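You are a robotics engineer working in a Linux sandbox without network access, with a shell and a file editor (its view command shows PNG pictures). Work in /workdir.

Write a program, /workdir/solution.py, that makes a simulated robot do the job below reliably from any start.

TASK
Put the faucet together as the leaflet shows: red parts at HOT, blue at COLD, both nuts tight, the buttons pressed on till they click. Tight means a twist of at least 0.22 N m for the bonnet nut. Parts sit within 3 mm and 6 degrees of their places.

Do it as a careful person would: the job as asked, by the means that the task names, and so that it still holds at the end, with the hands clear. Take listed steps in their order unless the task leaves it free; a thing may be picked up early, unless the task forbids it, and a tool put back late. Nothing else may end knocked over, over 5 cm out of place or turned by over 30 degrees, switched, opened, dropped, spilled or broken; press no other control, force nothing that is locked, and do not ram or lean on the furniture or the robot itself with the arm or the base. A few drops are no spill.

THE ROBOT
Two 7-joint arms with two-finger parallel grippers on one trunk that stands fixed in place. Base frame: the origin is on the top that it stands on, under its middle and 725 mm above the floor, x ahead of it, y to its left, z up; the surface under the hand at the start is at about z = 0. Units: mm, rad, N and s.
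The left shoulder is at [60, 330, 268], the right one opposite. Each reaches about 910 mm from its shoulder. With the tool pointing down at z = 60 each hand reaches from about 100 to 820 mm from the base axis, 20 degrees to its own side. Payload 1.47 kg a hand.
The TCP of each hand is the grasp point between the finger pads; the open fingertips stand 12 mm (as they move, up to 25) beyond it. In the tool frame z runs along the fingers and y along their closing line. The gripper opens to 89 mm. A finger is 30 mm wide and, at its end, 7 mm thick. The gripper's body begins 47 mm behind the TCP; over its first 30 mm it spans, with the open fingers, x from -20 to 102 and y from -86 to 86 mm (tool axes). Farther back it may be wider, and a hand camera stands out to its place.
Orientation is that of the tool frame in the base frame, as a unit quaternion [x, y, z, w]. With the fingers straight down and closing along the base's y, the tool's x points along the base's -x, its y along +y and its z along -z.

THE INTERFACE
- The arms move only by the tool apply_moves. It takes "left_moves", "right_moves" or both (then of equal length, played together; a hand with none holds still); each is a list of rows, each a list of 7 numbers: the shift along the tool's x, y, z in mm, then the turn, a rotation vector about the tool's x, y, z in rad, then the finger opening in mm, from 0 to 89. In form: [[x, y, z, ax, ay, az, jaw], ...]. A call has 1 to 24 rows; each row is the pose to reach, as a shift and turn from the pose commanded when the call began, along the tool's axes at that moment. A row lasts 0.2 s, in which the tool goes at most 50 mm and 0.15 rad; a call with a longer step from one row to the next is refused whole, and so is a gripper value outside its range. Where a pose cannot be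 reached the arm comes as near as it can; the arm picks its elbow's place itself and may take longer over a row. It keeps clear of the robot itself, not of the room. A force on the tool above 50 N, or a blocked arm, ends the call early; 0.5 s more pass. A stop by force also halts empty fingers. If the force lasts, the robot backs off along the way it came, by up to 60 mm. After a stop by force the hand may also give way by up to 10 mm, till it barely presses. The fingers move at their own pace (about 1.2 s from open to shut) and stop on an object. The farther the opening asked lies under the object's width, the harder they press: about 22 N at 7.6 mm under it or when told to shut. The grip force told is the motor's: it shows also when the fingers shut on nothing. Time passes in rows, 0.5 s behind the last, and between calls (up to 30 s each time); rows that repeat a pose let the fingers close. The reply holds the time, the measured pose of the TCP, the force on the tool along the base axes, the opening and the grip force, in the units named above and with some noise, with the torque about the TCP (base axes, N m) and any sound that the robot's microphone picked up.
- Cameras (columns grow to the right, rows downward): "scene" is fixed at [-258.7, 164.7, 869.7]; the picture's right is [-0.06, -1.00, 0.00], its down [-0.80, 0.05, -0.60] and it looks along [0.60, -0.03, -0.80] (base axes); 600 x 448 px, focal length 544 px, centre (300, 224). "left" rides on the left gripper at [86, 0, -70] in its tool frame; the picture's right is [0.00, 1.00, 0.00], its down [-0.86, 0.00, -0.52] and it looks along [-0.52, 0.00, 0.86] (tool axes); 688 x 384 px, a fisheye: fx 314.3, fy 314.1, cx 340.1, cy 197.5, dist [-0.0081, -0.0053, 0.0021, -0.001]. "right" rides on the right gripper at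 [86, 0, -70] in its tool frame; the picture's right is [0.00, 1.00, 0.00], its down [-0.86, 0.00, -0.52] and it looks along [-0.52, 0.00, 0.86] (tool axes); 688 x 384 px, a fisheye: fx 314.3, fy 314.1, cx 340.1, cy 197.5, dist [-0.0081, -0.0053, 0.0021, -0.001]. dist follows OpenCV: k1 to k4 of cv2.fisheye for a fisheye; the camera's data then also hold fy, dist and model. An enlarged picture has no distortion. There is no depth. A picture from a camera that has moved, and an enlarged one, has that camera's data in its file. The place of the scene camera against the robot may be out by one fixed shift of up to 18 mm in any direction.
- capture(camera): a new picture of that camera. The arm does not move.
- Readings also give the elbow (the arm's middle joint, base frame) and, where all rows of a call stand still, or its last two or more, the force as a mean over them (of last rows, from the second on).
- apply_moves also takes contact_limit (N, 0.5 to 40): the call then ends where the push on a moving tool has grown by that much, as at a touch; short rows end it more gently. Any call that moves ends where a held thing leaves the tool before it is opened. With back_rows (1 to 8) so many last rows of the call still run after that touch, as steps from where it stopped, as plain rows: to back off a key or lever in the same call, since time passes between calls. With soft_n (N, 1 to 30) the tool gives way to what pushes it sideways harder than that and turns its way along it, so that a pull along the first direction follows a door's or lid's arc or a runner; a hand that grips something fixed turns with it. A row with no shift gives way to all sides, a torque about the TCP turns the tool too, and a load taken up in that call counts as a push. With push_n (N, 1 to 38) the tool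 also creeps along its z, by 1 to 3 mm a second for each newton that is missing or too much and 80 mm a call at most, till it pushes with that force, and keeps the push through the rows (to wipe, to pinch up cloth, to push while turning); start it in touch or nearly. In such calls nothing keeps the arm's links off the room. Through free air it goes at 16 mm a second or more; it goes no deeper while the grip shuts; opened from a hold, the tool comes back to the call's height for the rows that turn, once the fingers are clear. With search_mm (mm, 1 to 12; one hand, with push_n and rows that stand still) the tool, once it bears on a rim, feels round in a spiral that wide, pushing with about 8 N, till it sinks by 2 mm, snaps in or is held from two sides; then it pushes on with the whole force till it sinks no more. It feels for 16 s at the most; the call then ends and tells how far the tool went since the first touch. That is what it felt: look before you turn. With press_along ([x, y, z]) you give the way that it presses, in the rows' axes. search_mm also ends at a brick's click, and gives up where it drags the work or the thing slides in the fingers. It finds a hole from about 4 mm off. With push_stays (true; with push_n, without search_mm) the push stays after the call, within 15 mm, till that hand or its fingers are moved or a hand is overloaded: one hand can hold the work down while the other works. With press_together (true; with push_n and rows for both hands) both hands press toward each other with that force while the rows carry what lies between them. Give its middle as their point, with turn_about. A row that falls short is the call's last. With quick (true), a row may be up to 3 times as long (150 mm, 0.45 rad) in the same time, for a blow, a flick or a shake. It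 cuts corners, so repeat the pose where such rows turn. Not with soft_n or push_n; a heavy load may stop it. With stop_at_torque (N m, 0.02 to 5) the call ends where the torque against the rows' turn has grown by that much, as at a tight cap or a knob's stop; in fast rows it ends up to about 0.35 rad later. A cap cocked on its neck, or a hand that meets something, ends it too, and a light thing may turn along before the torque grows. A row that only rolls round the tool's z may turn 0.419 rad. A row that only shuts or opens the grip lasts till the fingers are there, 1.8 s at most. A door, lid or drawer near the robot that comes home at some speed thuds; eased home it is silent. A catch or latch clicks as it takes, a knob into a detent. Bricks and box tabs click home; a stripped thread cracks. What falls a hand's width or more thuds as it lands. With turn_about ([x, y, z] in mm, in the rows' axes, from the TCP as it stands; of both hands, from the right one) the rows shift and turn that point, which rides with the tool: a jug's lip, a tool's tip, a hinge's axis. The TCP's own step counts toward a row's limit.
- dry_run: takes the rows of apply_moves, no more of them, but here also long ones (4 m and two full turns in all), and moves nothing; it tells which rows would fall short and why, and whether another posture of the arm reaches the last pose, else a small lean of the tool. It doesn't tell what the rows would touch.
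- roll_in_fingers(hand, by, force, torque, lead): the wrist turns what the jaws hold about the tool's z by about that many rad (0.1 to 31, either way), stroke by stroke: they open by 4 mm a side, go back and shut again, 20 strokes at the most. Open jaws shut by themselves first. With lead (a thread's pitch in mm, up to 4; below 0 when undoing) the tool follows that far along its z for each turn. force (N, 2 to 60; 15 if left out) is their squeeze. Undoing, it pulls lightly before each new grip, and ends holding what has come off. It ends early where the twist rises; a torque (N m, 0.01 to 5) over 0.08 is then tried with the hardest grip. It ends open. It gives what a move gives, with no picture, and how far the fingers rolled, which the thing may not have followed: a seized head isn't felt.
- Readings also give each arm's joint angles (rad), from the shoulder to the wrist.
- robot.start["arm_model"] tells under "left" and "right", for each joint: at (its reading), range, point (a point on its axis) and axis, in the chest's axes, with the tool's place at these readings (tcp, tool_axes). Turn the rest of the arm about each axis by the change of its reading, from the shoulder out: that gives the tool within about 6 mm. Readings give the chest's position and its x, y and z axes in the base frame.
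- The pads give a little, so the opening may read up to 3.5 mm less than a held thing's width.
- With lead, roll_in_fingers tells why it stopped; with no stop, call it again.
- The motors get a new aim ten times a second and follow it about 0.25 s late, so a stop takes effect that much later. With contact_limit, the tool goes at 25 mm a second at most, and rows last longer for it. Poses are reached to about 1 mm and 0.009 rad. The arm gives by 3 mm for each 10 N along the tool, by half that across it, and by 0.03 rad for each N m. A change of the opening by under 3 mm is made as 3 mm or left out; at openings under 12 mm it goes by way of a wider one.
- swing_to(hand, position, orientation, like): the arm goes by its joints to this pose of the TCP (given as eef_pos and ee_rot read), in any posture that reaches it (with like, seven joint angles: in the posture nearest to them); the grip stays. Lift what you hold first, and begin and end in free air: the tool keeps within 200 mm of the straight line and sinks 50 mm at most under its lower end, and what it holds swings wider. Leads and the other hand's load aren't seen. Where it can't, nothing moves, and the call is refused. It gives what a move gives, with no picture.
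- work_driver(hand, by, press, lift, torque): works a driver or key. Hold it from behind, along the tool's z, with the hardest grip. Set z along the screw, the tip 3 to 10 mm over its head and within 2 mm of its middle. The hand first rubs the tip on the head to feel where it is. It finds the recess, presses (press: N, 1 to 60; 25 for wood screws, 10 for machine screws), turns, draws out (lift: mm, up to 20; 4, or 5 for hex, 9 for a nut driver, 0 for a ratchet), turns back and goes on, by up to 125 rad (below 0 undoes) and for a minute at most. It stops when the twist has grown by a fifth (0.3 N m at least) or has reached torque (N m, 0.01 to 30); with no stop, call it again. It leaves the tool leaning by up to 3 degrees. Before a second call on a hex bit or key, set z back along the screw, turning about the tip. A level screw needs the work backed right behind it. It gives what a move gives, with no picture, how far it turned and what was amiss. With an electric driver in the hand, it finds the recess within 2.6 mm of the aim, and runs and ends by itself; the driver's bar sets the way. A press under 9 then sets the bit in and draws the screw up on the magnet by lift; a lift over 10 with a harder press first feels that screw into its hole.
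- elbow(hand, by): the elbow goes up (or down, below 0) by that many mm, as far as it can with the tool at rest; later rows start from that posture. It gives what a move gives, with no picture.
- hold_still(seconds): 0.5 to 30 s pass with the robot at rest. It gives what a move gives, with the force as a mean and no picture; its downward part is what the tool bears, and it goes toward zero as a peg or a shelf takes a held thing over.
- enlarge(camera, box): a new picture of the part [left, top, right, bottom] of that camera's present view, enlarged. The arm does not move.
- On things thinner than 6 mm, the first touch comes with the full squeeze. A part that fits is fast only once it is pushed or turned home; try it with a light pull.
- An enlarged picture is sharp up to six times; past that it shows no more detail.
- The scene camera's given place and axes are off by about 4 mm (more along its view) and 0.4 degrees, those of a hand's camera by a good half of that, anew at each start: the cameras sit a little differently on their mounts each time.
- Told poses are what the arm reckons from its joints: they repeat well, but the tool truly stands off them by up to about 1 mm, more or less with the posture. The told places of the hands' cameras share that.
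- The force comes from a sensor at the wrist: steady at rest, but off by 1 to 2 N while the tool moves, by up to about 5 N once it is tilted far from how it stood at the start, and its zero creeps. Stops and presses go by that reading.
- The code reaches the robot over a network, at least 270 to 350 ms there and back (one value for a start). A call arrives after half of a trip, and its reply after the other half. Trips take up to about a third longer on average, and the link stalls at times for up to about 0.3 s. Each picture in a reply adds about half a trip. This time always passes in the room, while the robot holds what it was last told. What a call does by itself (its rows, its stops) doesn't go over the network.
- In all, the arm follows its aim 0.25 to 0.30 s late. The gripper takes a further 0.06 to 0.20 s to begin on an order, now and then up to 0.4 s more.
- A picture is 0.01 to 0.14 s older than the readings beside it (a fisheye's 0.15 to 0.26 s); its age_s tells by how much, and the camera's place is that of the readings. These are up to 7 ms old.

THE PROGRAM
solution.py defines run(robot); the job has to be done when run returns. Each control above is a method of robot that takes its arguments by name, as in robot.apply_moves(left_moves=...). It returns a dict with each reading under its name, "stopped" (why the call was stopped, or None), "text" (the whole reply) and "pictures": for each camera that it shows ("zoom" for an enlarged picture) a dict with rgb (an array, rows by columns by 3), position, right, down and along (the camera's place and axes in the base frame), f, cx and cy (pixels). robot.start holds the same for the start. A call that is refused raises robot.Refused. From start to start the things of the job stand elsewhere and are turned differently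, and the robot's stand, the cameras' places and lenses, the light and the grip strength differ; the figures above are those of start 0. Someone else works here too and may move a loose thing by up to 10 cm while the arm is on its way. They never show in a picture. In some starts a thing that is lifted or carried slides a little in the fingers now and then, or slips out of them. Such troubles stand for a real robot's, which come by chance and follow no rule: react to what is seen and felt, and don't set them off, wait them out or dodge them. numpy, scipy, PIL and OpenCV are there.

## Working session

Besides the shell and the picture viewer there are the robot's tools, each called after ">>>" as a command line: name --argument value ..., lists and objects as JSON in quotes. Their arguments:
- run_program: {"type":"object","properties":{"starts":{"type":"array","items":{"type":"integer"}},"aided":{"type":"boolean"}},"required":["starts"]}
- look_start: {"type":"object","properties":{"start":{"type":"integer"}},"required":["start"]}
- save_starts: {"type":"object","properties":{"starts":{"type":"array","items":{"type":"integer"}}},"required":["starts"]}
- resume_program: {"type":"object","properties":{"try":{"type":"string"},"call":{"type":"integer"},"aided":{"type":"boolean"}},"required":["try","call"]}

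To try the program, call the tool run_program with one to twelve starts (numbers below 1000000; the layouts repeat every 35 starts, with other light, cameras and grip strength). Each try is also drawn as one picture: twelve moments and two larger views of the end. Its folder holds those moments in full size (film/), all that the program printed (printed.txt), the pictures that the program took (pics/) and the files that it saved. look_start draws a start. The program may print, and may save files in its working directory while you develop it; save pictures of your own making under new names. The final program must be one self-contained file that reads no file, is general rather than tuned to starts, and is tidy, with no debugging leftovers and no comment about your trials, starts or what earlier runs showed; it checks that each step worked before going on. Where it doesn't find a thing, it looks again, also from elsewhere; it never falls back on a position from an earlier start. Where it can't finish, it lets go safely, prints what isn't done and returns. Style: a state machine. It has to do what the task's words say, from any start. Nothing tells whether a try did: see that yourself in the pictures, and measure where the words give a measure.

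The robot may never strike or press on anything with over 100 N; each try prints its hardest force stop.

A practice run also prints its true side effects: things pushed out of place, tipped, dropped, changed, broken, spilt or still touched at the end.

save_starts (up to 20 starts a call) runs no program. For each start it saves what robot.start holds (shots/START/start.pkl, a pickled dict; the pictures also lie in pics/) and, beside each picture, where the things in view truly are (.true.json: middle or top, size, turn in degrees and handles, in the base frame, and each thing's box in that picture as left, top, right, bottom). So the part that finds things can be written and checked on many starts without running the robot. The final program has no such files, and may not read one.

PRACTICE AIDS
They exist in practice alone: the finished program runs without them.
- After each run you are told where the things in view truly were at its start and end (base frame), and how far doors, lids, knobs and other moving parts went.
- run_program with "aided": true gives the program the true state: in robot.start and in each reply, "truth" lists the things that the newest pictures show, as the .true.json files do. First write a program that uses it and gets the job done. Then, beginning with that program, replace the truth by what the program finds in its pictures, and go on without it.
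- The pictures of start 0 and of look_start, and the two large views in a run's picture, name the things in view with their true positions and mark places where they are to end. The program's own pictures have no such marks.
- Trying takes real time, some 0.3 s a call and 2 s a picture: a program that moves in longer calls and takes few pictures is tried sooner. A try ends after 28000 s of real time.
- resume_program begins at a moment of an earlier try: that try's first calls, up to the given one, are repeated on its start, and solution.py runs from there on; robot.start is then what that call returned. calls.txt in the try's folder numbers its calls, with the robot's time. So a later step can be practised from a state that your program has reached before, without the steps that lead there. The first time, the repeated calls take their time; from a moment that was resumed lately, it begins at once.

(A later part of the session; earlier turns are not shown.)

```bash
cd /workdir/dev; cat devlog.py build.py lib.py ed.py summ.py zs.py t_plan.py; ls /workdir /workdir/dev
```

```text
import pickle, os, time
np.set_printoptions(precision=2, suppress=True, linewidth=220)
_LOG = {"file": None, "t": 0.0, "zooms": [], "job": None, "n": 0}
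_T0 = time.time()
def note(*a):
    _LOG["lines"] = _LOG.get("lines", 0) + 1
    if "DEVLOG" not in os.environ and (time.time() - _T0 > 2700 or _LOG["lines"] > 30000): raise SystemExit("watchdog")
    if _LOG["file"] is None: _LOG["file"] = open(os.environ.get("DEVLOG", "log.txt"), "w")
    f = lambda x: "%.2f" % x if isinstance(x, (float, np.floating)) else str(x)
    _LOG["file"].write("%6.1f " % _LOG["t"] + " ".join(map(f, a)) + "\n"); _LOG["file"].flush()
def log_start(job): _LOG["job"] = job
def log_reply(arm, r):
    _LOG["t"] = r.get("time_s", _LOG["t"]); n = arm.name
    std = ("time_s", "left_", "right_", "chest", "stopped")
    extra = [l for l in r.get("text", "").split("\n") if l and not l.startswith(std)][:4]
    note("   ->", arm.tool.origin, "yaw %.1f" % math.degrees(yaw_of(arm.tool.axes)), "w", arm.width, "f", r[n + "_wrist_force"], "Tz", r[n + "_torque"][2], "q3", arm.joints[2], (r.get("stopped") or "")[:160], [e[:150] for e in extra] or "")
def log_zoom(arm, pic, point):
    _LOG["n"] += 1
    note("zoom", _LOG["n"], arm.name, np.asarray(point))
    _LOG["zooms"].append(dict(n=_LOG["n"], arm=arm.name, tool=(arm.tool.origin, arm.tool.axes), width=arm.width, err=arm.mount_error, point=np.asarray(point),
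        held=arm.held and (arm.held.kind.name, arm.held.paint, arm.in_hand.origin, arm.in_hand.axes), position=np.array(pic["position"])))
    pickle.dump(_LOG["zooms"], open("zooms.pkl", "wb"))
def log_truth(arm, part, expected):
    if "truth" not in arm.robot.start: return
    mid = expected.world(part.kind.shape.middle)
    T = arm.robot.capture(camera=arm.name).get("truth", [])
    note("TRUTH expected", mid, "yaw %.1f" % math.degrees(bearing(expected.axes[:, 0])), [(t["name"], t["centre"], t["yaw"], t["tilt"]) for t in T if apart(t["centre"], mid) < 25])
import glob,sys,re
src=''.join(open(f).read() for f in sorted(glob.glob('/workdir/dev/p[0-9]_*.py')))
if sys.argv[1:2]==['final']:
    src=''.join(l for l in src.splitlines(True) if not l.rstrip().endswith('#dev'))
    src=re.sub(r'\n{4,}','\n\n\n',src).rstrip()+'\n'
else:
    src+='\n\n'+open('/workdir/dev/devlog.py').read()
    for extra in sys.argv[2:]: src+='\n\n'+open(extra).read()
open('/workdir/solution.py','w').write(src); compile(src,'solution.py','exec'); print(len(src.splitlines()),'lines')
import glob,pickle,json,sys,os
from util import load
for _f in sorted(glob.glob('/workdir/dev/p[0-9]_*.py')): exec(compile(open(_f).read(),_f,'exec'))
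from PIL import Image
os.environ.setdefault('DEVLOG','/tmp/devlog.txt'); exec(open('/workdir/dev/devlog.py').read())
np.set_printoptions(precision=2,suppress=True,linewidth=200)
def truth(k):
    T={}
    for c in ['scene','left','right']:
        for t in json.load(open(f'/workdir/shots/{k}/pics/000_{c}.true.json'))['things']: T[(t['name'],tuple(t['centre']))]=t
    return list(T.values())
def save(name,im): Image.fromarray(im).save('/workdir/pics/'+name+'.png')
def tile(ims,cols):
    h=max(i.shape[0] for i in ims);w=max(i.shape[1] for i in ims)
    S=np.zeros((h*((len(ims)+cols-1)//cols),w*cols,3),np.uint8)
    for i,m in enumerate(ims):
        if m.ndim==2: m=np.dstack([m]*3)
        S[i//cols*h:i//cols*h+m.shape[0],i%cols*w:i%cols*w+m.shape[1]]=m
    return S
def survey_views(k):
    d=(glob.glob(f'/workdir/runs/006_start{k}')+glob.glob(f'/workdir/runs/007_start{k}'))[0]
    s=pickle.load(open(f'/workdir/shots/{k}/start.pkl','rb'))
    return [View(s['pictures'][c]) for c in('left','right')]+[View(load(sorted(glob.glob(d+f'/pics/*_{c}.png'))[-1])) for c in('left','right')]
def corrected(v,p):
    w=View.__new__(View); w.__dict__=dict(v.__dict__); p=np.array(p); w.position=v.position+v.axes@p[:3]; w.axes=v.axes@turn(p[3:6]); return w
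def draw(v,im,P,col=(0,255,0),closed=True):
    cv2.polylines(im,[np.round(v.project(P)*16).astype(np.int32)],closed,col,1,cv2.LINE_AA,4)
CAL0=[2.08,-1.26,-0.66,0,np.radians(.09),0]; F0=Frame([376.08,48.54,0],np.radians(135.1))
CAL19=[-1.1989, 1.807, 2.8013, 0.0063, -0.0028, -0.001]; F19=Frame([375.3,49.74,0],2.3557)
def outl(im,lab,col=(0,255,0)):
    e=(lab!=np.roll(lab,1,0))|(lab!=np.roll(lab,1,1)); im=im.copy(); im[e]=col; return im
def crop(im,u,h):
    x,y=int(u[0]),int(u[1]); p=cv2.copyMakeBorder(im,h,h,h,h,cv2.BORDER_CONSTANT); return p[y:y+2*h,x:x+2*h]
def gam(im,g=.7): return (255*(im/255.)**g).astype(np.uint8)

def show_fit(v,shape,pose,txt='',h=None,size=400,g=.7):
    im=gam(v.rgb,g).copy(); P,N=outline(shape,pose,v)
    for u in v.project(P): cv2.circle(im,(int(round(u[0]*16)),int(round(u[1]*16))),12,(0,255,0),-1,cv2.LINE_AA,4)
    c=pose.world(shape.middle); h=h or int(v.scale(c)*(shape.size+6))
    im=cv2.resize(crop(im,np.clip(v.project(c),0,v.size-1),h),(size,size),interpolation=cv2.INTER_AREA if 2*h>size else cv2.INTER_CUBIC)
    for i,t in enumerate(txt.split('\n')): cv2.putText(im,t,(3,13+14*i),0,.42,(255,255,0),1,cv2.LINE_AA)
    return im


def zooms(run):
    d='/workdir/runs/'+run; Z=pickle.load(open(d+'/zooms.pkl','rb')); fs=sorted(glob.glob(d+'/pics/*zoom*.png'))
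    if len(Z)!=len(fs): print('zoom count differs',run,len(Z),len(fs))
    for z,f in zip(Z,fs):
        z['file']=f; z['tool']=Pose(*z['tool'])
    return Z[:len(fs)]
def zview(z):
    v=corrected_view(load(z['file']),z['tool'].axes,z['err'])
    a=Arm.__new__(Arm); a.width=z['width']; a.tool=z['tool']
    return v,a.fingers_in(v)
def edit(f,*pairs):
    s=open(f).read()
    for a,b in zip(pairs[::2],pairs[1::2]):
        assert s.count(a)==1,(f,a,s.count(a)); s=s.replace(a,b)
    open(f,'w').write(s)
def between(f,a,b,new):
    s=open(f).read(); assert s.count(a)==1,(a,s.count(a)); i=s.index(a); j=s.index(b,i+len(a)) if b else len(s)
    open(f,'w').write(s[:i]+new+s[j:])
import sys,re,glob
for d in sorted(sum((glob.glob('/workdir/runs/'+a) for a in sys.argv[1:]),[])):
    L=open(d+'/log.txt').read().splitlines(); print('==',d.split('/')[-1],L[-1][:7])
    felt=[];turned=[];step=''
    for l in L:
        t,_,r=l.strip().partition(' ')
        if r.startswith('STATE'): step=r[6:]
        if r.startswith('SETBACK'): print('  ',t,step,'|',r[:150])
        elif r.startswith('excess') and (float(r.split()[-1])>1.5 or 'search' in r or float(r.split()[-1])<-1.5): print('  ',t,step,'|',r)
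        elif r.startswith(('carried','gripped')):
            v=[float(x) for x in re.findall(r'-?\d+\.\d*',r)]
            if r[0]=='c' and max(map(abs,v))>.9 or r[0]=='g' and (v[0]<.65 or max(map(abs,v[1:]))>2): print('  ',t,step,'|',r)
        elif r.startswith('steady') and float(r.split()[1])<.65: print('  ',t,step,'|',r)
        elif r.startswith('TRUTH'):
            e=[float(x) for x in re.search(r'\[([^\]]*)\]',r).group(1).split()]; c=[[float(x) for x in m.split(',')] for m in re.findall(r"', \[([^\]]*)\]",r)]
            d=min((sum((a-b)**2 for a,b in zip(e,x))**.5 for x in c),default=99)
            if d>2.3: print('  ',t,step,'| off %.1f'%d,r[:170])
        elif r.startswith('check'): felt.append(r.split()[-1])
        elif r.startswith('turned'): turned.append(r[-9:-2] if 'rose to the torque' in r else r)
        elif r.startswith('stranger'): print('  ',t,r)
        elif r.startswith('heard') and 'snap' not in r: print('  ',t,'no snap')
        elif r.startswith('calibrate'):
            res=[abs(float(x)) for x in r[r.rfind('[')+1:-1].split()]
            if max(res)>.4: print('  ',t,'calib res',max(res),len(res)//2)
        elif r.startswith('->') or ' -> ' in l[:14]:
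            x=r[r.find('q3')+8:]
            x=re.sub(r'.(left|right) joints allow[^\]]*\].,? ?','',x); x=re.sub(r"stopped in row \d+ \(\w+ hand\): the force on the tool changed by as much as was asked[^\[]*",'',x).strip()
            if len(x)>4 and not re.search(r'heard: snap.\]|fingers rolled|mean|since the first touch|twist at the',x): print('  ',t,step,'|',x[:200])
    print('   felt',' '.join(felt),'| turned',turned)
"""zs.py run:n run:n ... -> pics/z.png"""
from lib import *
ims=[]; cache={}
for a in sys.argv[1:]:
    run,n=a.split(':')
    if run not in cache: cache[run]={z['n']:z for z in zooms(run)}
    z=cache[run][int(n)]; v,h=zview(z); s=420 if len(sys.argv)>3 else 640
    im=cv2.resize(gam(v.rgb,.8),(s,s),interpolation=cv2.INTER_AREA); cv2.putText(im,a,(3,14),0,.5,(255,255,0),1,cv2.LINE_AA); ims.append(im)
save('z',tile(ims,min(4,len(ims)) if len(ims)!=6 else 3))
from lib import *
import time
class Refused(Exception): pass
class Mock:
    Refused=Refused
    def __init__(s,k):
        s.start=pickle.load(open(f'/workdir/shots/{k}/start.pkl','rb')); s.start.pop('truth',None); s.st={k:v for k,v in s.start.items() if k.startswith(('left_','right_'))}; s.t=0; s.swings=0; s.job=None; s.bad=[]
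    def rep(s,**k): return dict(s.st,time_s=s.t,stopped=None,text='',**k) if 'stopped' not in k else dict(s.st,time_s=s.t,**k)
    def put(s,h,p,R,q): s.st[h+'_eef_pos']=np.array(p); s.st[h+'_ee_rot']=Rotation.from_matrix(R).as_quat(); s.st[h+'_joint angles']=q
    def swing_to(s,hand,position,orientation,like):
        s.t+=1.2+1.0*np.abs(np.array(like)-s.st[hand+'_joint angles']).max(); s.swings+=1; s.put(hand,position,Rotation.from_quat(orientation).as_matrix(),np.array(like)); return s.rep()
    def apply_moves(s,left_moves=None,right_moves=None,**o):
        h='left' if left_moves else 'right'; rows=np.array(left_moves or right_moves); arm=s.job.arms[h=='right']
        d=np.diff(np.vstack([np.zeros(7),rows]),axis=0); assert np.linalg.norm(d[:,:3],axis=1).max()<=50 and np.linalg.norm(d[:,3:6],axis=1).max()<=.15 and len(rows)<=24
        g=arm.aim.carrying(Pose(rows[-1,:3],turn(rows[-1,3:6]))); stop=None
        if 'contact_limit' in o and arm.held and apart(g.carrying(arm.in_hand).origin,s.job.step.place(arm.faucet,0))<3 and len(rows)>5: g=g.moved(5*UP); stop='touch'
        q=arm.chain.posture(g.origin,g.axes,arm.joints)
        if q is None: s.bad.append(('unreach',g.origin)); q=arm.joints
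        s.put(h,g.origin,g.axes,q); s.t+=.8+.2*len(rows)
        j=rows[-1,6]; s.st[h+'_width']=j if j else s.job.grasp.width
        return s.rep(stopped=stop,text='')
    def roll_in_fingers(s,hand,**k): s.st[hand+'_width']=58; s.t+=90; return s.rep(stopped='twist',text='fingers rolled: 19')
NAMES={'cartridge':CARTRIDGE,'nut':NUT,'handle':HANDLE,'button':BUTTON,'rod':ROD}
class J(Job):
    def survey(s):
        looks=[Colours(v) for v in survey_views(s.k)]
        for arm in s.arms:
            axes=pointing_down(math.pi,LOOK_DOWN); st=Pose([330,arm.sign*170,540]-axes@arm.mount.origin,axes); arm.swing(st,arm.posture(st))
        F,hot=find_faucet(looks); Lf=find_leaflet(looks,F); B=find_block(looks,near(F.origin,600)&~near(F.world([25,0,0]),120))
        s.bench=Bench(F,Lf,B,looks); sides=((hot,'HOT'),(-hot,'COLD')); s.mover=Mover(s.robot,s.arms,s.bench); s.planner=Planner(s.mover)
        s.steps=[Step(kind,*side) for kind in KINDS[:-1] for side in sides]+[Step(ROD,0,'the middle')]; s.bench.note_rod()
        for t in truth(s.k):
            n=t['name'].split(); kind=NAMES.get(n[-1])
            if kind and kind is not ROD:
                ax=spin(math.radians(t['yaw'])) if not t['tilt'] else spin(math.radians(-55))@turn([0,math.radians(t['tilt']),0])
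                p=Part(kind,n[0] if n[0] in('red','blue') else None,kind.shape.resting(ax,at_height(t['centre'],0))); p.lettered=kind is BUTTON; s.bench.loose.append(p)
        return s.sight_seats
    def seats_by(s,arm):
        F=s.bench.faucet; out=bearing(F.origin-arm.chain.shoulder)
        for yaw,h in ((135,230),(45,190),(-45,230),(-135,190)):
            tool=Pose(F.world([0,0,h]),pointing_down(out+arm.sign*math.radians(yaw)))
            if fits(arm,s.mover.room(),tool,89,15) is None: print('   calib pose bad',arm.name,yaw)
            else: s.mover.travel(arm,tool)
        return np.zeros(6),F
    def sight_part(s,*a): pass
    def sight_grip(s,*a): pass
    def inspect(s,arm): arm.held.pose=arm.tool.carrying(arm.in_hand)
    def excess(s): return 0
    def check(s):
        s.arm.held and s.arm.let_go(); s.mover.rise(s.arm,HOVER); s.bench.placed.append(s.part); s.steps.pop(0); return s.choose
    def search(s): return s.finish
    def pick(s):
        g=s.grasp; s.out.append('%s%s%s(%.0f)'%(g.arm.name[0].upper(),g.part.kind.name[0],'' if g.direct() else ' p%.0f s%.0f'%(math.degrees(g.pitch),g.shift),g.gap)); return Job.pick(s)
def go(k,edit=None):
    t=time.time(); r=Mock(k); j=J(r); j.k=k; j.out=[]; r.job=j; st=j.survey
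    while st:
        try: st=st()
        except Setback as e: st=j.after(e)
        if edit and j.bench: edit(j); edit=None
    print(k,' '.join(j.out),'sim %.0f swings %d cpu %.0f'%(r.t,r.swings,time.time()-t),r.bad or '')
if __name__=='__main__':
    for k in map(int,sys.argv[1:]): go(k)
/workdir:
dev
pics
runs
shots
solution.py
start0

/workdir/dev:
base0.py
build.py
devlog.py
e1.py
e2.py
e3.py
e4.py
e5.py
e6.py
ed.py
lib.py
old
p1_geom.py
p2_kin.py
p3_survey.py
p4_parts.py
p5_room.py
p6_arm.py
p7_bench.py
p8_plan.py
p9_job.py
s19.py
sheet.py
summ.py
t_cal.py
t_dims.py
t_dist.py
t_fit0.py
t_h.py
t_held.py
t_let.py
t_map.py
t_plan.py
t_slid.py
t_strange.py
t_survey.py
util.py
v2
x_common.py
x_ref.py
zs.py
```

```bash
cd /workdir/runs; ls | tr '\n' ' '; ls 013_start10 013_start10/pics | head -40; ls 013_start10/pics | wc -l; du -sh /workdir/runs; df -h /workdir | tail -1; cat 013_start10/printed.txt | head -30 | cut -c1-200
```

```text
002_start0 003_start0 004_start0 005_start0 006_start0 006_start1 006_start10 006_start11 006_start2 006_start3 006_start4 006_start5 006_start6 006_start7 006_start8 006_start9 007_start12 007_start13 007_start14 007_start15 007_start16 007_start17 007_start18 007_start19 008_start19 009_start19 010_start14 010_start15 010_start17 011_start17 012_start0 012_start17 012_start2 013_start1 013_start10 013_start11 013_start12 013_start13 013_start3 013_start4 013_start5 013_start6 013_start7 013_start8 013_start9 013_start10:
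calls.txt
film
film.png
log.txt
pics
printed.txt
solution.py
zooms.pkl

013_start10/pics:
000_left.json
000_left.png
000_right.json
000_right.png
000_scene.json
000_scene.png
003_left.json
003_left.png
004_right.json
004_right.png
005_zoom.json
005_zoom.png
007_zoom.json
007_zoom.png
008_zoom.json
008_zoom.png
009_zoom.json
009_zoom.png
010_zoom.json
010_zoom.png
011_zoom.json
011_zoom.png
012_zoom.json
012_zoom.png
013_zoom.json
013_zoom.png
015_zoom.json
015_zoom.png
016_zoom.json
176
21G	/workdir/runs
/dev/vda        252G   22G   60G  27% /
Setback: the blue cartridge is no longer where it was.
Setback: the blue cartridge is no longer where it was.
Setback: the blue cartridge is no longer where it was.
Setback: the blue cartridge is no longer where it was.
Setback: the blue cartridge is no longer where it was.
Setback: the blue cartridge is no longer where it was.
Setback: the blue cartridge is no longer where it was.
Setback: the blue cartridge is no longer where it was.
Setback: the blue cartridge is no longer where it was.
Setback: the blue cartridge is no longer where it was.
Setback: the blue cartridge is no longer where it was.
Setback: the blue cartridge is no longer where it was.
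Setback: the blue cartridge is no longer where it was.
Setback: the blue cartridge is no longer where it was.
Not done: blue cartridge at COLD, nut at HOT, nut at COLD, handle at HOT, handle at COLD, red button at HOT, blue button at COLD, rod at the middle
```

```bash
cd /workdir/dev; cat t_slid.py util.py; python3 summ.py '013_start1' '013_start4' '013_start7' '013_start9' '013_start11' | cut -c1-220 | head -80
```

```text
from lib import *
import time
for run in sys.argv[1:]:
    for z in zooms(run):
        if z['held']:
            name,paint,o,a=z['held']; shape=SHAPES[name]; v,h=zview(z); tool=z['tool']; exp=tool.carrying(Pose(o,a)); kind=[k for k in KINDS if k.name==name][0]
            true,sup=fit_gripped(shape,v,h,tool,z['width'],exp); out=[]; t=time.time()
            for dz,tl,dx in ((0,0,0),(2,0,0),(6,0,0),(4,10,0),(0,0,5)):
                piv=true.world(kind.grip*UP); former=true.turned(math.radians(tl)*tool.axes[:,1],piv).moved(dz*UP+dx*tool.axes[:,0])
                p=fit_carried(shape,paint,v,h,tool,z['width'],former,former.world(kind.grip*UP)); e=(p.origin-true.origin)@tool.axes
                out.append('%5.1f %5.1f %4.0f'%(e[0],e[2],math.degrees(rotvec(p.axes@true.axes.T)@tool.axes[:,1])))
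            print('%-9s %.2f'%(name,sup),' | '.join(out),'%.0fs'%(time.time()-t),flush=True)
import json, numpy as np, cv2
from PIL import Image
def load(path):
    path=path.replace('.png','')
    p=json.load(open(path+'.json'))
    for k in('position','right','down','along'): p[k]=np.array(p[k],float)
    p['rgb']=np.array(Image.open(path+'.png').convert('RGB')); return p
def ray(p,u):
    x=(u[0]-p['cx'])/p['f']; y=(u[1]-p['cy'])/p.get('fy',p['f'])
    if p.get('model')=='fisheye':
        td=np.hypot(x,y); th=td; k=p['dist']
        for i in range(8): th=td/(1+k[0]*th**2+k[1]*th**4+k[2]*th**6+k[3]*th**8)
        d=np.sin(th)*(x*p['right']+y*p['down'])/td+np.cos(th)*p['along']
    else: d=x*p['right']+y*p['down']+p['along']
    return d/np.linalg.norm(d)
def tri(obs):
    A=np.zeros((3,3));b=np.zeros(3)
    for p,u in obs:
        d=ray(p,u);M=np.eye(3)-np.outer(d,d);A+=M;b+=M@p['position']
    X=np.linalg.solve(A,b)
    return X.round(1),[round(float(np.linalg.norm(np.cross(X-p['position'],ray(p,u)))),1) for p,u in obs]
def onz(p,u,z):
    d=ray(p,u);return (p['position']+d*(z-p['position'][2])/d[2]).round(1)
== 013_start1  641.2 
   59.6 calib res 0.59 8
   71.1 pick red cartridge at HOT | gripped 0.52 [-0.01 -0.28 -0.  ]
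   301.3 pick nut at COLD | SETBACK the nut lies otherwise than it seemed
   317.9 insert nut at COLD | carried [0.   0.27 0.78] [ 0.   -1.03  0.  ]
   575.9 insert blue button at COLD | carried [-0.   -0.78 -0.85] [-0.   3.6  0. ]
   581.8 insert blue button at COLD | excess 4.05
   584.6 insert blue button at COLD | excess after search -0.26
   617.5 insert rod at the middle | carried [-0.   -0.17 -0.65] [-0.   -1.06 -0.  ]
   felt -0.40 -0.40 -0.23 -0.13 -0.51 -0.63 -0.40 -0.30 0.40 | turned ["turned None | ['fingers rolled: 19.024']", ': 0.017', "turned None | ['fingers rolled: 18.326']", ': 0.716']
== 013_start11  603.9 
   3.7 stranger [ 222.9  -650.47   40.  ] 2025.35
   41.2 calib res 0.74 8
   59.8 calib res 0.77 8
   62.5 calib res 0.99 10
   84.3 insert red cartridge at HOT | carried [-0.    0.21 -0.84] [-0.   -0.96 -0.  ]
   161.3 insert nut at HOT | carried [-1.87  0.56 -0.  ] [0. 0. 0.]
   285.6 insert nut at COLD | carried [ 0.   -1.18  0.17] [ 0.   -0.82 -0.  ]
   416.3 insert handle at HOT | carried [-1.83  0.73 -0.  ] [0.   0.   0.22]
   456.3 insert handle at COLD | carried [ 0.    0.4  -1.13] [-0.    1.13  0.19]
   537.5 insert blue button at COLD | carried [-2.6  -0.51  0.  ] [0. 0. 0.]
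   felt 0.40 0.40 0.76 0.56 0.39 0.39 0.20 0.40 0.60 | turned [': 18.85', "turned None | ['fingers rolled: 16.755']", ': 2.443']
== 013_start4  678.0 
   4.1 stranger [270.23 414.86  40.  ] 3405.01
   4.1 stranger [268.65 403.07  40.  ] 2960.54
   38.6 calib res 0.92 8
   130.0 insert blue cartridge at COLD | excess 22.90
   133.4 insert blue cartridge at COLD | excess after search 4.32
   137.6 check blue cartridge at COLD | off 4.4 TRUTH expected [ 446.2  -191.53   90.7 ] yaw 135.2 [('blue cartridge', [447.0, -191.0, 95.0], -135.0, 0)]
   146.1 check blue cartridge at COLD | SETBACK the blue cartridge at COLD sits 3.8 mm high
   509.8 insert handle at COLD | excess 2.80
   517.5 insert handle at COLD | excess after search 0.10
   585.8 pick blue button at COLD | SETBACK the fingers didn't close on the blue button
   654.4 insert rod at the middle | carried [ 0.   -0.54 -0.76] [ 0.   -1.24  0.  ]
   felt -0.50 3.80 -0.30 -0.44 -0.16 -0.72 -0.53 -0.50 -0.50 -0.10 | turned ["turned None | ['fingers rolled: 17.104']", ': 1.868', "turned None | ['fingers rolled: 17.279']", ': 1.885']
== 013_start7  635.8 
   59.8 calib res 0.69 8
   302.2 insert nut at COLD | carried [-1.93 -0.33 -0.  ] [0. 0. 0.]
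   432.0 insert handle at HOT | carried [0.01 0.43 1.42] [-0.   -0.38 -0.45]
   438.3 insert handle at HOT | excess 25.38
   447.2 insert handle at HOT | excess after search -1.11
   525.8 insert red button at HOT | carried [0.01 0.83 0.98] [ 0.    0.84 -0.  ]
   569.6 insert blue button at COLD | off 2.6 TRUTH expected [339.18  13.56 191.99] yaw 134.9 [('blue cartridge', [339.0, 14.0, 91.0], -135.0, 0), ('cross handle', [339.0, 14.0, 108.0], 45.0, 0), ('bonnet nut', [339.
   569.6 insert blue button at COLD | carried [0.01 0.05 1.96] [-0.    0.36  0.  ]
   576.8 insert blue button at COLD | excess -1.86
   611.1 insert rod at the middle | carried [ 0.   -1.23  0.26] [-0.   -1.39  0.  ]
   felt -0.10 -0.10 0.07 -0.23 -0.51 -0.32 -0.50 -0.60 -0.20 | turned ["turned None | ['fingers rolled: 19.024']", ': 0.175', "turned None | ['fingers rolled: 16.93']", 'd: 1.92']
== 013_start9  632.9 
   8.8 stranger [ 223.2  -640.06   40.  ] 1870.92
   50.7 calib res 0.64 8
   53.4 calib res 0.69 10
   71.6 calib res 1.04 8
   576.0 insert blue button at COLD | excess 2.40
   578.8 insert blue button at COLD | excess after search -1.10
   felt -0.50 -0.20 -0.33 -0.33 -0.71 -0.51 -0.80 -0.70 -0.30 | turned [' 18.832', "turned None | ['fingers rolled: 18.326']", ': 0.698']
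```

```bash
cd /workdir/runs; du -s 013_*/* | sort -n | tail -6; for k in 12 13; do for f in log.txt printed.txt calls.txt; do [ -f 013_start$k/$f ] && head -3000 013_start$k/$f > /tmp/x && cp /tmp/x 013_start$k/$f; done; done; du -sh /workdir/runs; ls 013_start12 013_start13; ls 013_start13/pics | wc -l
```

```text
42908	013_start11/pics
47344	013_start10/pics
50376	013_start9/pics
54912	013_start6/pics
62668	013_start13/pics
85896	013_start3/pics
21G	/workdir/runs
013_start12:
log.txt
pics
printed.txt
solution.py
zooms.pkl

013_start13:
log.txt
pics
printed.txt
solution.py
zooms.pkl
196
```

```bash
cd /workdir/runs; for k in 3 5 13 8 12; do echo "=== $k"; grep -n -E "SETBACK|left the tool|thud" 013_start$k/log.txt | head -6 | cut -c1-330; done; head -20 013_start3/calls.txt | cut -c1-200
```

```text
=== 3
179: 139.3 SETBACK the blue cartridge needs another grip
255: 209.0 SETBACK the nut is no longer where it was
455: 549.9    -> [ 713.5 -292.   112. ] yaw -52.4 w 23.70 f [0.2, -0.9, -0.2] Tz 0.00 q3 0.06 stopped (right hand): the held thing left the tool; the commanded pose is now the measured one ['heard: thud']
456: 549.9 SETBACK the handle left the fingers
515: 591.9 SETBACK the handle is no longer where it was
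551: 607.9 SETBACK the handle is no longer where it was
=== 5
193: 127.7    -> [ 214.1 -217.5  257.9] yaw -40.7 w 0.00 f [-0.2, 0.2, -0.8] Tz -0.01 q3 0.08 stopped in row 5 (left hand): the held thing left the tool; the commanded pose is now the measured one ["left joints allow a turn about the tool's z of: [3.84, -2.443]", 'heard: thud']
194: 127.7 SETBACK the blue cartridge left the fingers
223: 151.6 SETBACK there is no clear way for the right arm
252: 167.3 SETBACK there is no clear way for the right arm
281: 190.1 SETBACK there is no clear way for the right arm
310: 213.0 SETBACK there is no clear way for the right arm
=== 13
205: 128.7    -> [272.9 131.6 272.1] yaw -85.1 w 0.00 f [-0.2, 0.4, 0.2] Tz -0.01 q3 0.00 stopped (left hand): the held thing left the tool; the commanded pose is now the measured one ['heard: thud']
206: 128.7 SETBACK the blue cartridge left the fingers
222: 132.9 SETBACK there is no way to grip the blue cartridge
240: 136.1 SETBACK there is no way to grip the blue cartridge
258: 140.0 SETBACK there is no way to grip the blue cartridge
276: 144.0 SETBACK there is no way to grip the blue cartridge
=== 8
180: 118.4 SETBACK there is no place to set the nut down
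194: 121.5 SETBACK there is no place to set the nut down
201: 121.5 SETBACK there is no place to set the nut down
208: 121.5 SETBACK there is no place to set the nut down
215: 121.5 SETBACK there is no place to set the nut down
222: 121.5 SETBACK there is no place to set the nut down
=== 12
90:  54.0 SETBACK there is no clear way for the right arm
114:  67.6 SETBACK there is no clear way for the right arm
138:  81.2 SETBACK there is no clear way for the right arm
162:  92.6 SETBACK there is no clear way for the right arm
186: 103.8 SETBACK there is no clear way for the right arm
210: 116.2 SETBACK there is no clear way for the right arm
1 1.8 s swing_to
2 8.8 s swing_to
3 9.1 s capture
4 9.6 s capture
5 13.5 s enlarge
6 14.2 s enlarge
7 14.9 s enlarge
8 15.7 s enlarge
9 16.7 s enlarge
10 17.2 s enlarge
11 17.7 s enlarge
12 18.4 s enlarge
13 19.3 s enlarge
14 19.8 s enlarge
15 20.3 s enlarge
16 20.8 s enlarge
17 25.3 s swing_to
18 32.0 s swing_to
19 32.3 s enlarge
20 35.4 s swing_to
```

```bash
cd /workdir/runs; du -sh 013_start12/* 013_start13/*; du -s * | sort -n | tail -5; ls -la 013_start12 013_start13
```

```text
120K	013_start12/log.txt
9.3M	013_start12/pics
4.0K	013_start12/printed.txt
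100K	013_start12/solution.py
4.0K	013_start12/zooms.pkl
120K	013_start13/log.txt
62M	013_start13/pics
4.0K	013_start13/printed.txt
100K	013_start13/solution.py
20K	013_start13/zooms.pkl
54896	013_start9
59860	013_start6
90240	013_start3
9961028	013_start13
10042292	013_start12
013_start12:
total 70356
drwxr-xr-x  4 agent agent     4096 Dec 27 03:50 .
drwxr-xr-x 47 agent agent     4096 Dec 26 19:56 ..
drwxr-xr-x  2 agent agent 71790592 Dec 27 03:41 .link
-rw-r--r--  1 agent agent   120200 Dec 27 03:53 log.txt
drwxr-xr-x  2 agent agent     4096 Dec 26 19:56 pics
-rw-r--r--  1 agent agent     1844 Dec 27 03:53 printed.txt
-rw-r--r--  1 agent agent    99885 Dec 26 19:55 solution.py
-rw-r--r--  1 agent agent     3350 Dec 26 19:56 zooms.pkl

013_start13:
total 69432
drwxr-xr-x  4 agent agent     4096 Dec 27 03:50 .
drwxr-xr-x 47 agent agent     4096 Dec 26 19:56 ..
drwxr-xr-x  2 agent agent 70815744 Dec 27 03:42 .link
-rw-r--r--  1 agent agent   121888 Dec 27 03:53 log.txt
drwxr-xr-x  2 agent agent    12288 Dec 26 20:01 pics
-rw-r--r--  1 agent agent     1879 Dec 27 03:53 printed.txt
-rw-r--r--  1 agent agent    99885 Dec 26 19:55 solution.py
-rw-r--r--  1 agent agent    17445 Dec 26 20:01 zooms.pkl
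```

```bash
cd /workdir/runs; sed -n 170,222p 013_start5/log.txt | cut -c1-210; echo; sed -n 185,222p 013_start13/log.txt | cut -c1-210
```

```text
 107.4 check red cartridge felt -0.20
 107.4 move right [339.6  -83.3  212.33] 0 {}
 108.9    -> [339.  -84.  212.4] yaw 45.0 w 0.00 f [0.0, 0.1, -0.5] Tz 0.01 q3 0.04  ["right joints allow a turn about the tool's z of: [3.316, -3.142]"]
 108.9 STATE choose blue cartridge at COLD
 108.9 grasp ('left', 'blue cartridge', array([ 210.22, -221.72,   70.  ]), array([-36.57,   0.  ]), 0, 31.2)
 108.9 STATE pick blue cartridge at COLD
 108.9 move left [331.79 203.01 420.  ] 22.00 {}
 111.0    -> [331.7 203.  419.6] yaw -25.1 w 22.10 f [0.1, 0.5, -0.4] Tz -0.01 q3 0.00  ["left joints allow a turn about the tool's z of: [4.538, -4.538]"]
 111.0 swing right [ 355.34 -382.29  420.  ] [-10.   0.]
 113.2    -> [ 355.6 -382.8  420.5] yaw -9.9 w 0.00 f [0.3, 0.5, -0.2] Tz 0.00 q3 -0.00  
 113.2 swing left [ 210.22 -221.72  136.  ] [-36.57   0.  ]
 116.1    -> [ 210.5 -221.7  136. ] yaw -36.5 w 22.10 f [0.0, 0.2, -0.1] Tz -0.01 q3 0.03  
 116.1 zoom 34 left [ 210.22 -221.72   34.5 ]
 116.1 locate blue cartridge [[ 213.8 -217.4   -0. ] tilt 0 yaw 49.2 sup 0.99 fill 0.71 alone 1.00]
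 116.1 move left [ 213.82 -217.4    70.  ] 22.00 {'contact_limit': 6}
 121.8    -> [ 213.7 -217.7   70.4] yaw -40.7 w 22.10 f [0.1, 0.0, 0.0] Tz -0.01 q3 0.05  ["left joints allow a turn about the tool's z of: [4.189, -2.967]"]
 121.8 move left [ 213.82 -217.4    70.  ] 0 {}
 123.3    -> [ 213.8 -217.6   70.1] yaw -40.7 w 8.10 f [0.1, 0.0, -0.2] Tz -0.01 q3 0.05  ["left joints allow a turn about the tool's z of: [4.189, -2.967]"]
 123.3 zoom 35 left [ 213.68 -217.58   34.2 ]
 123.3 gripped 0.97 [ 0.17  0.51 -0.  ]
 123.3 move left [ 213.82 -217.4   136.  ] 0 {}
 125.7    -> [ 213.4 -217.3  135.7] yaw -40.7 w 8.10 f [0.5, -0.1, -1.1] Tz -0.01 q3 0.06  ["left joints allow a turn about the tool's z of: [4.189, -2.618]"]
 125.7 move left [ 213.82 -217.4   258.41] 0 {}
 127.7    -> [ 214.1 -217.5  257.9] yaw -40.7 w 0.00 f [-0.2, 0.2, -0.8] Tz -0.01 q3 0.08 stopped in row 5 (left hand): the held thing left the tool; the commanded pose is now the measured one ["left joints all
 127.7 SETBACK the blue cartridge left the fingers
 127.7 STATE  blue cartridge at COLD
 127.7 STATE choose blue cartridge at COLD
 127.7 STATE search blue cartridge at COLD
 127.7 swing left [331.79 203.01 420.  ] [-25.   0.]
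 129.8    -> [331.8 203.3 420.3] yaw -25.2 w 0.00 f [0.1, 0.3, -0.7] Tz -0.01 q3 -0.00  
 129.8 swing right [ 206.12 -256.33  234.86] [80.92 31.2 ]
 129.8 swing right [ 206.12 -256.33  310.  ] [80.92 31.2 ]
 133.4    -> [ 206.4 -256.2  309.5] yaw 80.8 w 0.00 f [-0.1, -0.3, 0.0] Tz 0.01 q3 0.02  
 133.4 swing right [ 206.12 -256.33  234.86] [80.92 31.2 ]
 133.4 swing right [ 206.12 -256.33  430.  ] [80.92 31.2 ]
 135.3    -> [ 206.4 -256.6  430.3] yaw 80.8 w 0.00 f [-0.3, 0.1, 0.0] Tz -0.02 q3 0.01  
 135.3 swing right [ 206.12 -256.33  234.86] [80.92 31.2 ]
 135.3 swing left [355.34 277.71 420.  ] [-10.   0.]
 137.1    -> [355.8 278.  419.7] yaw -10.2 w 0.00 f [0.3, 0.1, -0.5] Tz -0.01 q3 0.00  
 137.1 swing right [ 206.12 -256.33  234.86] [80.92 31.2 ]
 137.1 swing right [ 206.12 -256.33  310.  ] [80.92 31.2 ]
 139.1    -> [ 206.  -256.1  309.8] yaw 80.9 w 0.00 f [-0.2, 0.0, -0.1] Tz 0.01 q3 0.02  
 139.1 swing right [ 206.12 -256.33  234.86] [80.92 31.2 ]
 139.1 swing right [ 206.12 -256.33  430.  ] [80.92 31.2 ]
 141.0    -> [ 205.9 -256.7  430.3] yaw 80.8 w 0.00 f [-0.1, 0.3, -0.2] Tz 0.00 q3 0.01  
 141.0 swing right [ 206.12 -256.33  234.86] [80.92 31.2 ]
 141.0 swing right [ 206.12 -256.33  234.86] [80.92 31.2 ]
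 141.0 swing right [ 206.12 -256.33  310.  ] [80.92 31.2 ]
 149.6    -> [ 206.2 -257.   309.7] yaw 80.9 w 0.00 f [-0.4, 0.5, 0.0] Tz -0.01 q3 0.02  
 149.6 swing right [ 206.12 -256.33  234.86] [80.92 31.2 ]
 149.6 swing right [ 206.12 -256.33  430.  ] [80.92 31.2 ]
 151.6    -> [ 206.3 -256.4  430. ] yaw 80.8 w 0.00 f [-0.2, 0.2, 0.1] Tz -0.01 q3 0.01  
 151.6 swing right [ 206.12 -256.33  234.86] [80.92 31.2 ]

 111.3 grasp ('left', 'blue cartridge', array([236.79, 176.49,  70.  ]), array([255.77,   0.  ]), 0, 19.7)
 111.3 STATE pick blue cartridge at COLD
 111.3 move left [411.7  85.8 212.4] 22.00 {}
 112.8    -> [411.7  86.1 212.5] yaw 45.0 w 22.10 f [-0.2, -0.2, -0.2] Tz -0.01 q3 0.06  ["left joints allow a turn about the tool's z of: [4.363, -1.571]"]
 112.8 swing left [236.79 176.49 136.  ] [255.77   0.  ]
 116.6    -> [236.9 176.2 136.1] yaw 255.9 w 22.10 f [-0.1, 0.3, 0.1] Tz 0.00 q3 -0.00  
 116.6 zoom 30 left [236.79 176.49  34.5 ]
 116.6 locate blue cartridge [[238.1 178.1   0. ] tilt 0 yaw 164.8 sup 0.99 fill 0.56 alone 1.00]
 116.6 move left [238.1  178.12  70.  ] 22.00 {'contact_limit': 6}
 121.2    -> [238.2 178.3  70. ] yaw 255.0 w 22.10 f [0.0, -0.2, 0.1] Tz 0.00 q3 -0.02  ["left joints allow a turn about the tool's z of: [2.618, -3.665]"]
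 121.2 move left [238.1  178.12  70.  ] 0 {}
 122.8    -> [238.1 178.3  69.8] yaw 255.0 w 7.90 f [-0.2, -0.2, 0.1] Tz -0.01 q3 -0.02  ["left joints allow a turn about the tool's z of: [2.618, -3.665]"]
 122.8 zoom 31 left [238.1  178.09  34.3 ]
 122.8 gripped 0.89 [ 0.06 -1.34  0.  ]
 122.8 move left [238.1  178.12 136.  ] 0 {}
 125.1    -> [237.9 178.9 136.1] yaw 255.0 w 7.90 f [-0.3, 0.3, -0.6] Tz 0.00 q3 -0.02  ["left joints allow a turn about the tool's z of: [2.967, -5.061]"]
 125.1 move left [238.1  178.12 258.01] 0 {}
 127.0    -> [238.  178.4 258.1] yaw 255.0 w 7.90 f [0.0, -0.1, -0.6] Tz -0.01 q3 -0.01  ["left joints allow a turn about the tool's z of: [3.491, -5.061]"]
 127.0 STATE insert blue cartridge at COLD
 127.0 swing left [338.87  13.84 258.  ] [-45.04   0.07]
 128.7    -> [272.9 131.6 272.1] yaw -85.1 w 0.00 f [-0.2, 0.4, 0.2] Tz -0.01 q3 0.00 stopped (left hand): the held thing left the tool; the commanded pose is now the measured one ['heard: thud']
 128.7 SETBACK the blue cartridge left the fingers
 128.7 STATE  blue cartridge at COLD
 128.7 STATE choose blue cartridge at COLD
 128.7 STATE search blue cartridge at COLD
 128.7 swing left [245.29 156.44 235.8 ] [-43.04  31.2 ]
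 130.7    -> [245.3 156.2 234.9] yaw -43.2 w 0.00 f [0.0, 0.3, -0.2] Tz -0.02 q3 0.01  
 130.7 move left [245.29 156.44 235.8 ] 89 {}
 132.9    -> [245.4 156.2 235.3] yaw -43.3 w 88.80 f [0.0, 0.3, -0.2] Tz -0.02 q3 0.01  ["left joints allow a turn about the tool's z of: [4.014, -4.014]"]
 132.9 zoom 32 left [236.7   93.52  10.  ]
 132.9 locate blue cartridge [[251.  122.6  19.1] tilt 102 yaw -26.1 sup 0.91 fill 0.78 alone 1.00]
 132.9 locate blue button [[238.1  97.2   9.4] tilt 90 yaw -118.5 sup 0.73 fill 0.87 alone 0.66]
 132.9 found blue cartridge [236.18  92.26  11.93] 102 350
 132.9 zoom 33 left [496.56 193.15  34.  ]
 132.9 locate nut [[479.8 183.6  38.3] tilt 180 yaw 180.0 sup 0.27 fill -0.59 alone 0.86]
 132.9 STATE choose blue cartridge at COLD
 132.9 grasp None
 132.9 SETBACK there is no way to grip the blue cartridge
```

```bash
cd /workdir/runs; sed -n 150,196p 013_start8/log.txt | cut -c1-190; echo; sed -n 432,470p 013_start3/log.txt | cut -c1-170
```

```text
  98.0 swing left [528.1  -45.21 310.  ] [-39.07  31.05]
  99.4    -> [528.4 -45.5 310.2] yaw -39.1 w 48.70 f [0.6, -0.2, 0.0] Tz 0.01 q3 0.04  
  99.4 swing left [316.02 176.17 159.68] [135.   8.]
 103.7    -> [316.1 176.2 159.4] yaw 135.0 w 48.70 f [0.2, -0.1, -0.1] Tz 0.00 q3 0.02  
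 103.7 zoom 34 left [328.33 163.86   7.15]
 103.7 locate nut [[328.4 164.8   0. ] tilt 0 yaw 0.0 sup 0.87 fill 0.90 alone 1.00]
 103.7 move left [322.13 171.13  37.75] 49.36 {'contact_limit': 6}
 110.2    -> [321.8 171.4  37.7] yaw 134.9 w 48.70 f [0.4, -0.1, 0.0] Tz 0.00 q3 0.02  ["left joints allow a turn about the tool's z of: [6.283, -0.349]"]
 110.2 move left [322.61 170.65  28.  ] 49.36 {'contact_limit': 6}
 111.7    -> [322.7 171.3  28. ] yaw 134.9 w 48.70 f [0.2, -0.1, -0.2] Tz 0.00 q3 0.02  ["left joints allow a turn about the tool's z of: [6.283, -0.349]"]
 111.7 move left [322.61 170.65  28.  ] 0 {}
 113.7    -> [322.5 171.3  28. ] yaw 134.9 w 37.90 f [0.2, -0.2, -0.1] Tz 0.00 q3 0.02  ["left joints allow a turn about the tool's z of: [6.283, -0.349]"]
 113.7 zoom 35 left [328.58 165.23   7.14]
 113.7 gripped 1.00 [-0.86  0.92  0.  ]
 113.7 move left [316.1  177.16 159.68] 0 {}
 116.9    -> [315.9 177.1 159.6] yaw 134.8 w 37.70 f [0.5, -0.2, -0.8] Tz 0.00 q3 0.03  ["left joints allow a turn about the tool's z of: [6.283, -1.047]"]
 116.9 move left [316.1  177.16 215.99] 0 {}
 118.4    -> [315.3 177.3 216. ] yaw 134.8 w 37.70 f [0.3, -0.2, -0.6] Tz -0.01 q3 0.02  ["left joints allow a turn about the tool's z of: [6.283, -1.047]"]
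 118.4 STATE set_down red cartridge at HOT
 118.4 zoom 36 left [322.54 171.3  195.23]
 118.4 steady 0.47 [1.58 0.36 0.  ]
 118.4    option 1.58 [[319.2 174.1 183.5] tilt 38 yaw 44.8 sup 0.71 fill 0.58 alone 0.83] [ 0.83 -0.38  5.94]
 118.4    option 1.46 [[319.5 173.9 184.2] tilt 35 yaw 44.8 sup 0.62 fill 0.56 alone 0.80] [ 0.71 -0.34  5.08]
 118.4    option 1.58 [[319.8 173.8 185.7] tilt 31 yaw 44.8 sup 0.67 fill 0.56 alone 0.93] [ 0.48 -0.17  3.38]
 118.4    option 1.53 [[319.7 173.7 185. ] tilt 32 yaw 44.8 sup 0.66 fill 0.53 alone 0.89] [ 0.57 -0.25  4.1 ]
 118.4    option 1.41 [[326.9 171.  177.4] tilt 39 yaw 44.8 sup 0.70 fill 0.72 alone 0.76] [-5.93  2.91 13.2 ]
 118.4    option 1.40 [[329.1 167.5 176.8] tilt 31 yaw 44.8 sup 0.67 fill 0.69 alone 0.78] [-9.13  1.93 13.63]
 118.4    option 1.46 [[328.5 169.1 176.5] tilt 36 yaw 44.8 sup 0.76 fill 0.71 alone 0.72] [-7.94  2.71 14.13]
 118.4 TRUTH expected [322.47 171.12 191.79] yaw 44.8 [('bonnet nut', [320.0, 173.0, 194.0], 17.0, 24)]
 118.4 carried [ 0.48 -0.17  3.38] [ 0.   31.13  0.  ]
 118.4 SETBACK there is no place to set the nut down
 118.4 STATE  red cartridge at HOT
 118.4 move left [316.1  177.16 228.35] 0 {}
 121.5    -> [315.2 177.4 227.9] yaw 134.8 w 37.70 f [-0.2, -0.1, -0.7] Tz 0.00 q3 0.02  ["left joints allow a turn about the tool's z of: [6.283, -1.047]"]
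 121.5 STATE set_down red cartridge at HOT
 121.5 zoom 37 left [322.37 171.22 203.69]
 121.5 steady 0.69 [-0.96  0.13  0.  ]
 121.5    option 1.55 [[320.5 173.3 197.7] tilt 31 yaw 44.8 sup 0.69 fill 0.56 alone 0.81] [-0.96  0.13  0.  ]
 121.5    option 1.58 [[319.8 174.1 198.1] tilt 32 yaw 44.8 sup 0.64 fill 0.55 alone 0.80] [-0.06  0.25 -0.46]
 121.5    option 1.27 [[329.3 168.1 185. ] tilt 45 yaw 44.8 sup 0.55 fill 0.73 alone 0.55] [-10.15   2.72  15.22]
 121.5    option 1.24 [[320.6 170.6 187.7] tilt 54 yaw 44.8 sup 0.58 fill 0.59 alone 0.80] [-3.23 -1.69 12.37]
 121.5    option 1.30 [[321.9 169.4 187.8] tilt 49 yaw 44.8 sup 0.58 fill 0.65 alone 0.75] [-4.71 -1.66 11.91]
 121.5 TRUTH expected [322.54 171.39 204.15] yaw 44.8 [('bonnet nut', [321.0, 173.0, 207.0], 17.0, 24)]
 121.5 carried [-0.06  0.25 -0.46] [0.   1.07 0.  ]
 121.5 SETBACK there is no place to set the nut down
 121.5 STATE  red cartridge at HOT
 121.5 STATE set_down red cartridge at HOT

 530.1    -> [410.  -84.1 212.8] yaw -45.0 w 66.90 f [0.3, -0.4, 0.1] Tz -0.02 q3 0.07  ["right joints allow a turn about the tool's z of: [1.571, -4.363]"]
 530.1 swing right [ 653.22 -239.42  240.  ] [250.38   8.  ]
 532.8    -> [ 652.8 -239.   240.8] yaw 250.2 w 66.90 f [0.4, -0.2, 0.0] Tz 0.00 q3 0.00  
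 532.8 swing right [ 776.2  -220.64   91.22] [250.38   8.  ]
 535.4    -> [ 776.9 -221.1   91.7] yaw 250.2 w 66.90 f [0.6, -0.3, -0.1] Tz -0.01 q3 0.00  
 535.4 zoom 42 right [ 778.05 -215.45   12.  ]
 535.4 locate handle [[ 777.6 -215.5    0. ] tilt 0 yaw 70.8 sup 1.00 fill 0.86 alone 1.00]
 535.4 move right [ 777.32 -216.39   25.38] 67.00 {'contact_limit': 6}
 540.6    -> [ 777.  -215.8   24.8] yaw 250.8 w 66.90 f [0.2, -0.6, 0.2] Tz 0.00 q3 0.00  ["right joints allow a turn about the tool's z of: [1.222, -5.236]"]
 540.6 move right [ 777.32 -216.39   25.38] 0 {}
 542.8    -> [ 777.1 -216.4   26.2] yaw 250.9 w 55.70 f [-0.1, -0.1, 2.4] Tz 0.01 q3 0.00  ["right joints allow a turn about the tool's z of: [1.222, -5.236]"]
 542.8 zoom 43 right [ 777.27 -216.     13.4 ]
 542.8 gripped 0.98 [1.25 0.46 0.  ]
 542.8 move right [ 775.81 -220.74   91.22] 0 {}
 545.2    -> [ 775.5 -221.2   91. ] yaw 250.8 w 55.70 f [0.9, -0.5, 0.0] Tz -0.01 q3 -0.01  ["right joints allow a turn about the tool's z of: [1.222, -5.236]"]
 545.2 move right [ 775.81 -220.74  139.93] 0 {}
 546.5    -> [ 775.2 -220.7  139.4] yaw 250.8 w 55.70 f [0.9, 0.0, -0.3] Tz 0.02 q3 -0.01  ["right joints allow a turn about the tool's z of: [1.047, -5.236]"]
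 546.5 STATE set_down handle at COLD
 546.5 zoom 44 right [ 774.51 -221.33  126.42]
 546.5 steady 0.94 [-0.19 -0.12  0.  ]
 546.5 TRUTH expected [ 774.69 -221.19  126.45] yaw 70.7 [('cross handle', [775.0, -221.0, 125.0], -109.0, 0)]
 546.5 carried [-0.19 -0.12 -0.  ] [-0.01 -0.   -0.06]
 546.5 swing right [ 619.41 -339.66   84.95] [-1.02  8.15]
 549.9    -> [ 713.5 -292.   112. ] yaw -52.4 w 23.70 f [0.2, -0.9, -0.2] Tz 0.00 q3 0.06 stopped (right hand): the held thing left the tool; the commanded pose is now th
 549.9 SETBACK the handle left the fingers
 549.9 STATE  handle at COLD
 549.9 move right [ 713.5  -292.    126.95] 0 {}
 550.9    -> [ 713.4 -291.   125.6] yaw -52.4 w 0.00 f [0.4, -0.1, -0.4] Tz -0.01 q3 0.06  ["right joints allow a turn about the tool's z of: [2.269, -4.363]"]
 550.9 STATE choose handle at COLD
 550.9 STATE search handle at COLD
 550.9 swing right [ 675.29 -293.75  234.82] [ 3.34 31.2 ]
 553.0    -> [ 674.8 -293.7  235.2] yaw 3.6 w 0.00 f [0.6, -0.2, -0.1] Tz 0.00 q3 0.02  
 553.0 move right [ 675.29 -293.75  234.82] 89 {}
 555.3    -> [ 675.2 -293.8  234.8] yaw 3.6 w 88.80 f [0.3, -0.3, 0.0] Tz 0.02 q3 0.02  ["right joints allow a turn about the tool's z of: [3.665, -3.665]"]
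 555.3 zoom 45 right [ 912.38 -708.2    10.  ]
 555.3 locate nut [[ 884.3 -683.2   14.3] tilt 180 yaw 180.0 sup 0.01 fill -0.89 alone 1.00]
 555.3 zoom 46 right [ 736.88 -214.65   10.  ]
 555.3 locate handle [[ 737.1 -215.1   24. ] tilt 180 yaw 174.8 sup 1.00 fill 0.84 alone 1.00]
 555.3 locate nut [[ 765.  -196.2   14.3] tilt 180 yaw 180.0 sup 0.07 fill -0.91 alone 1.00]
```

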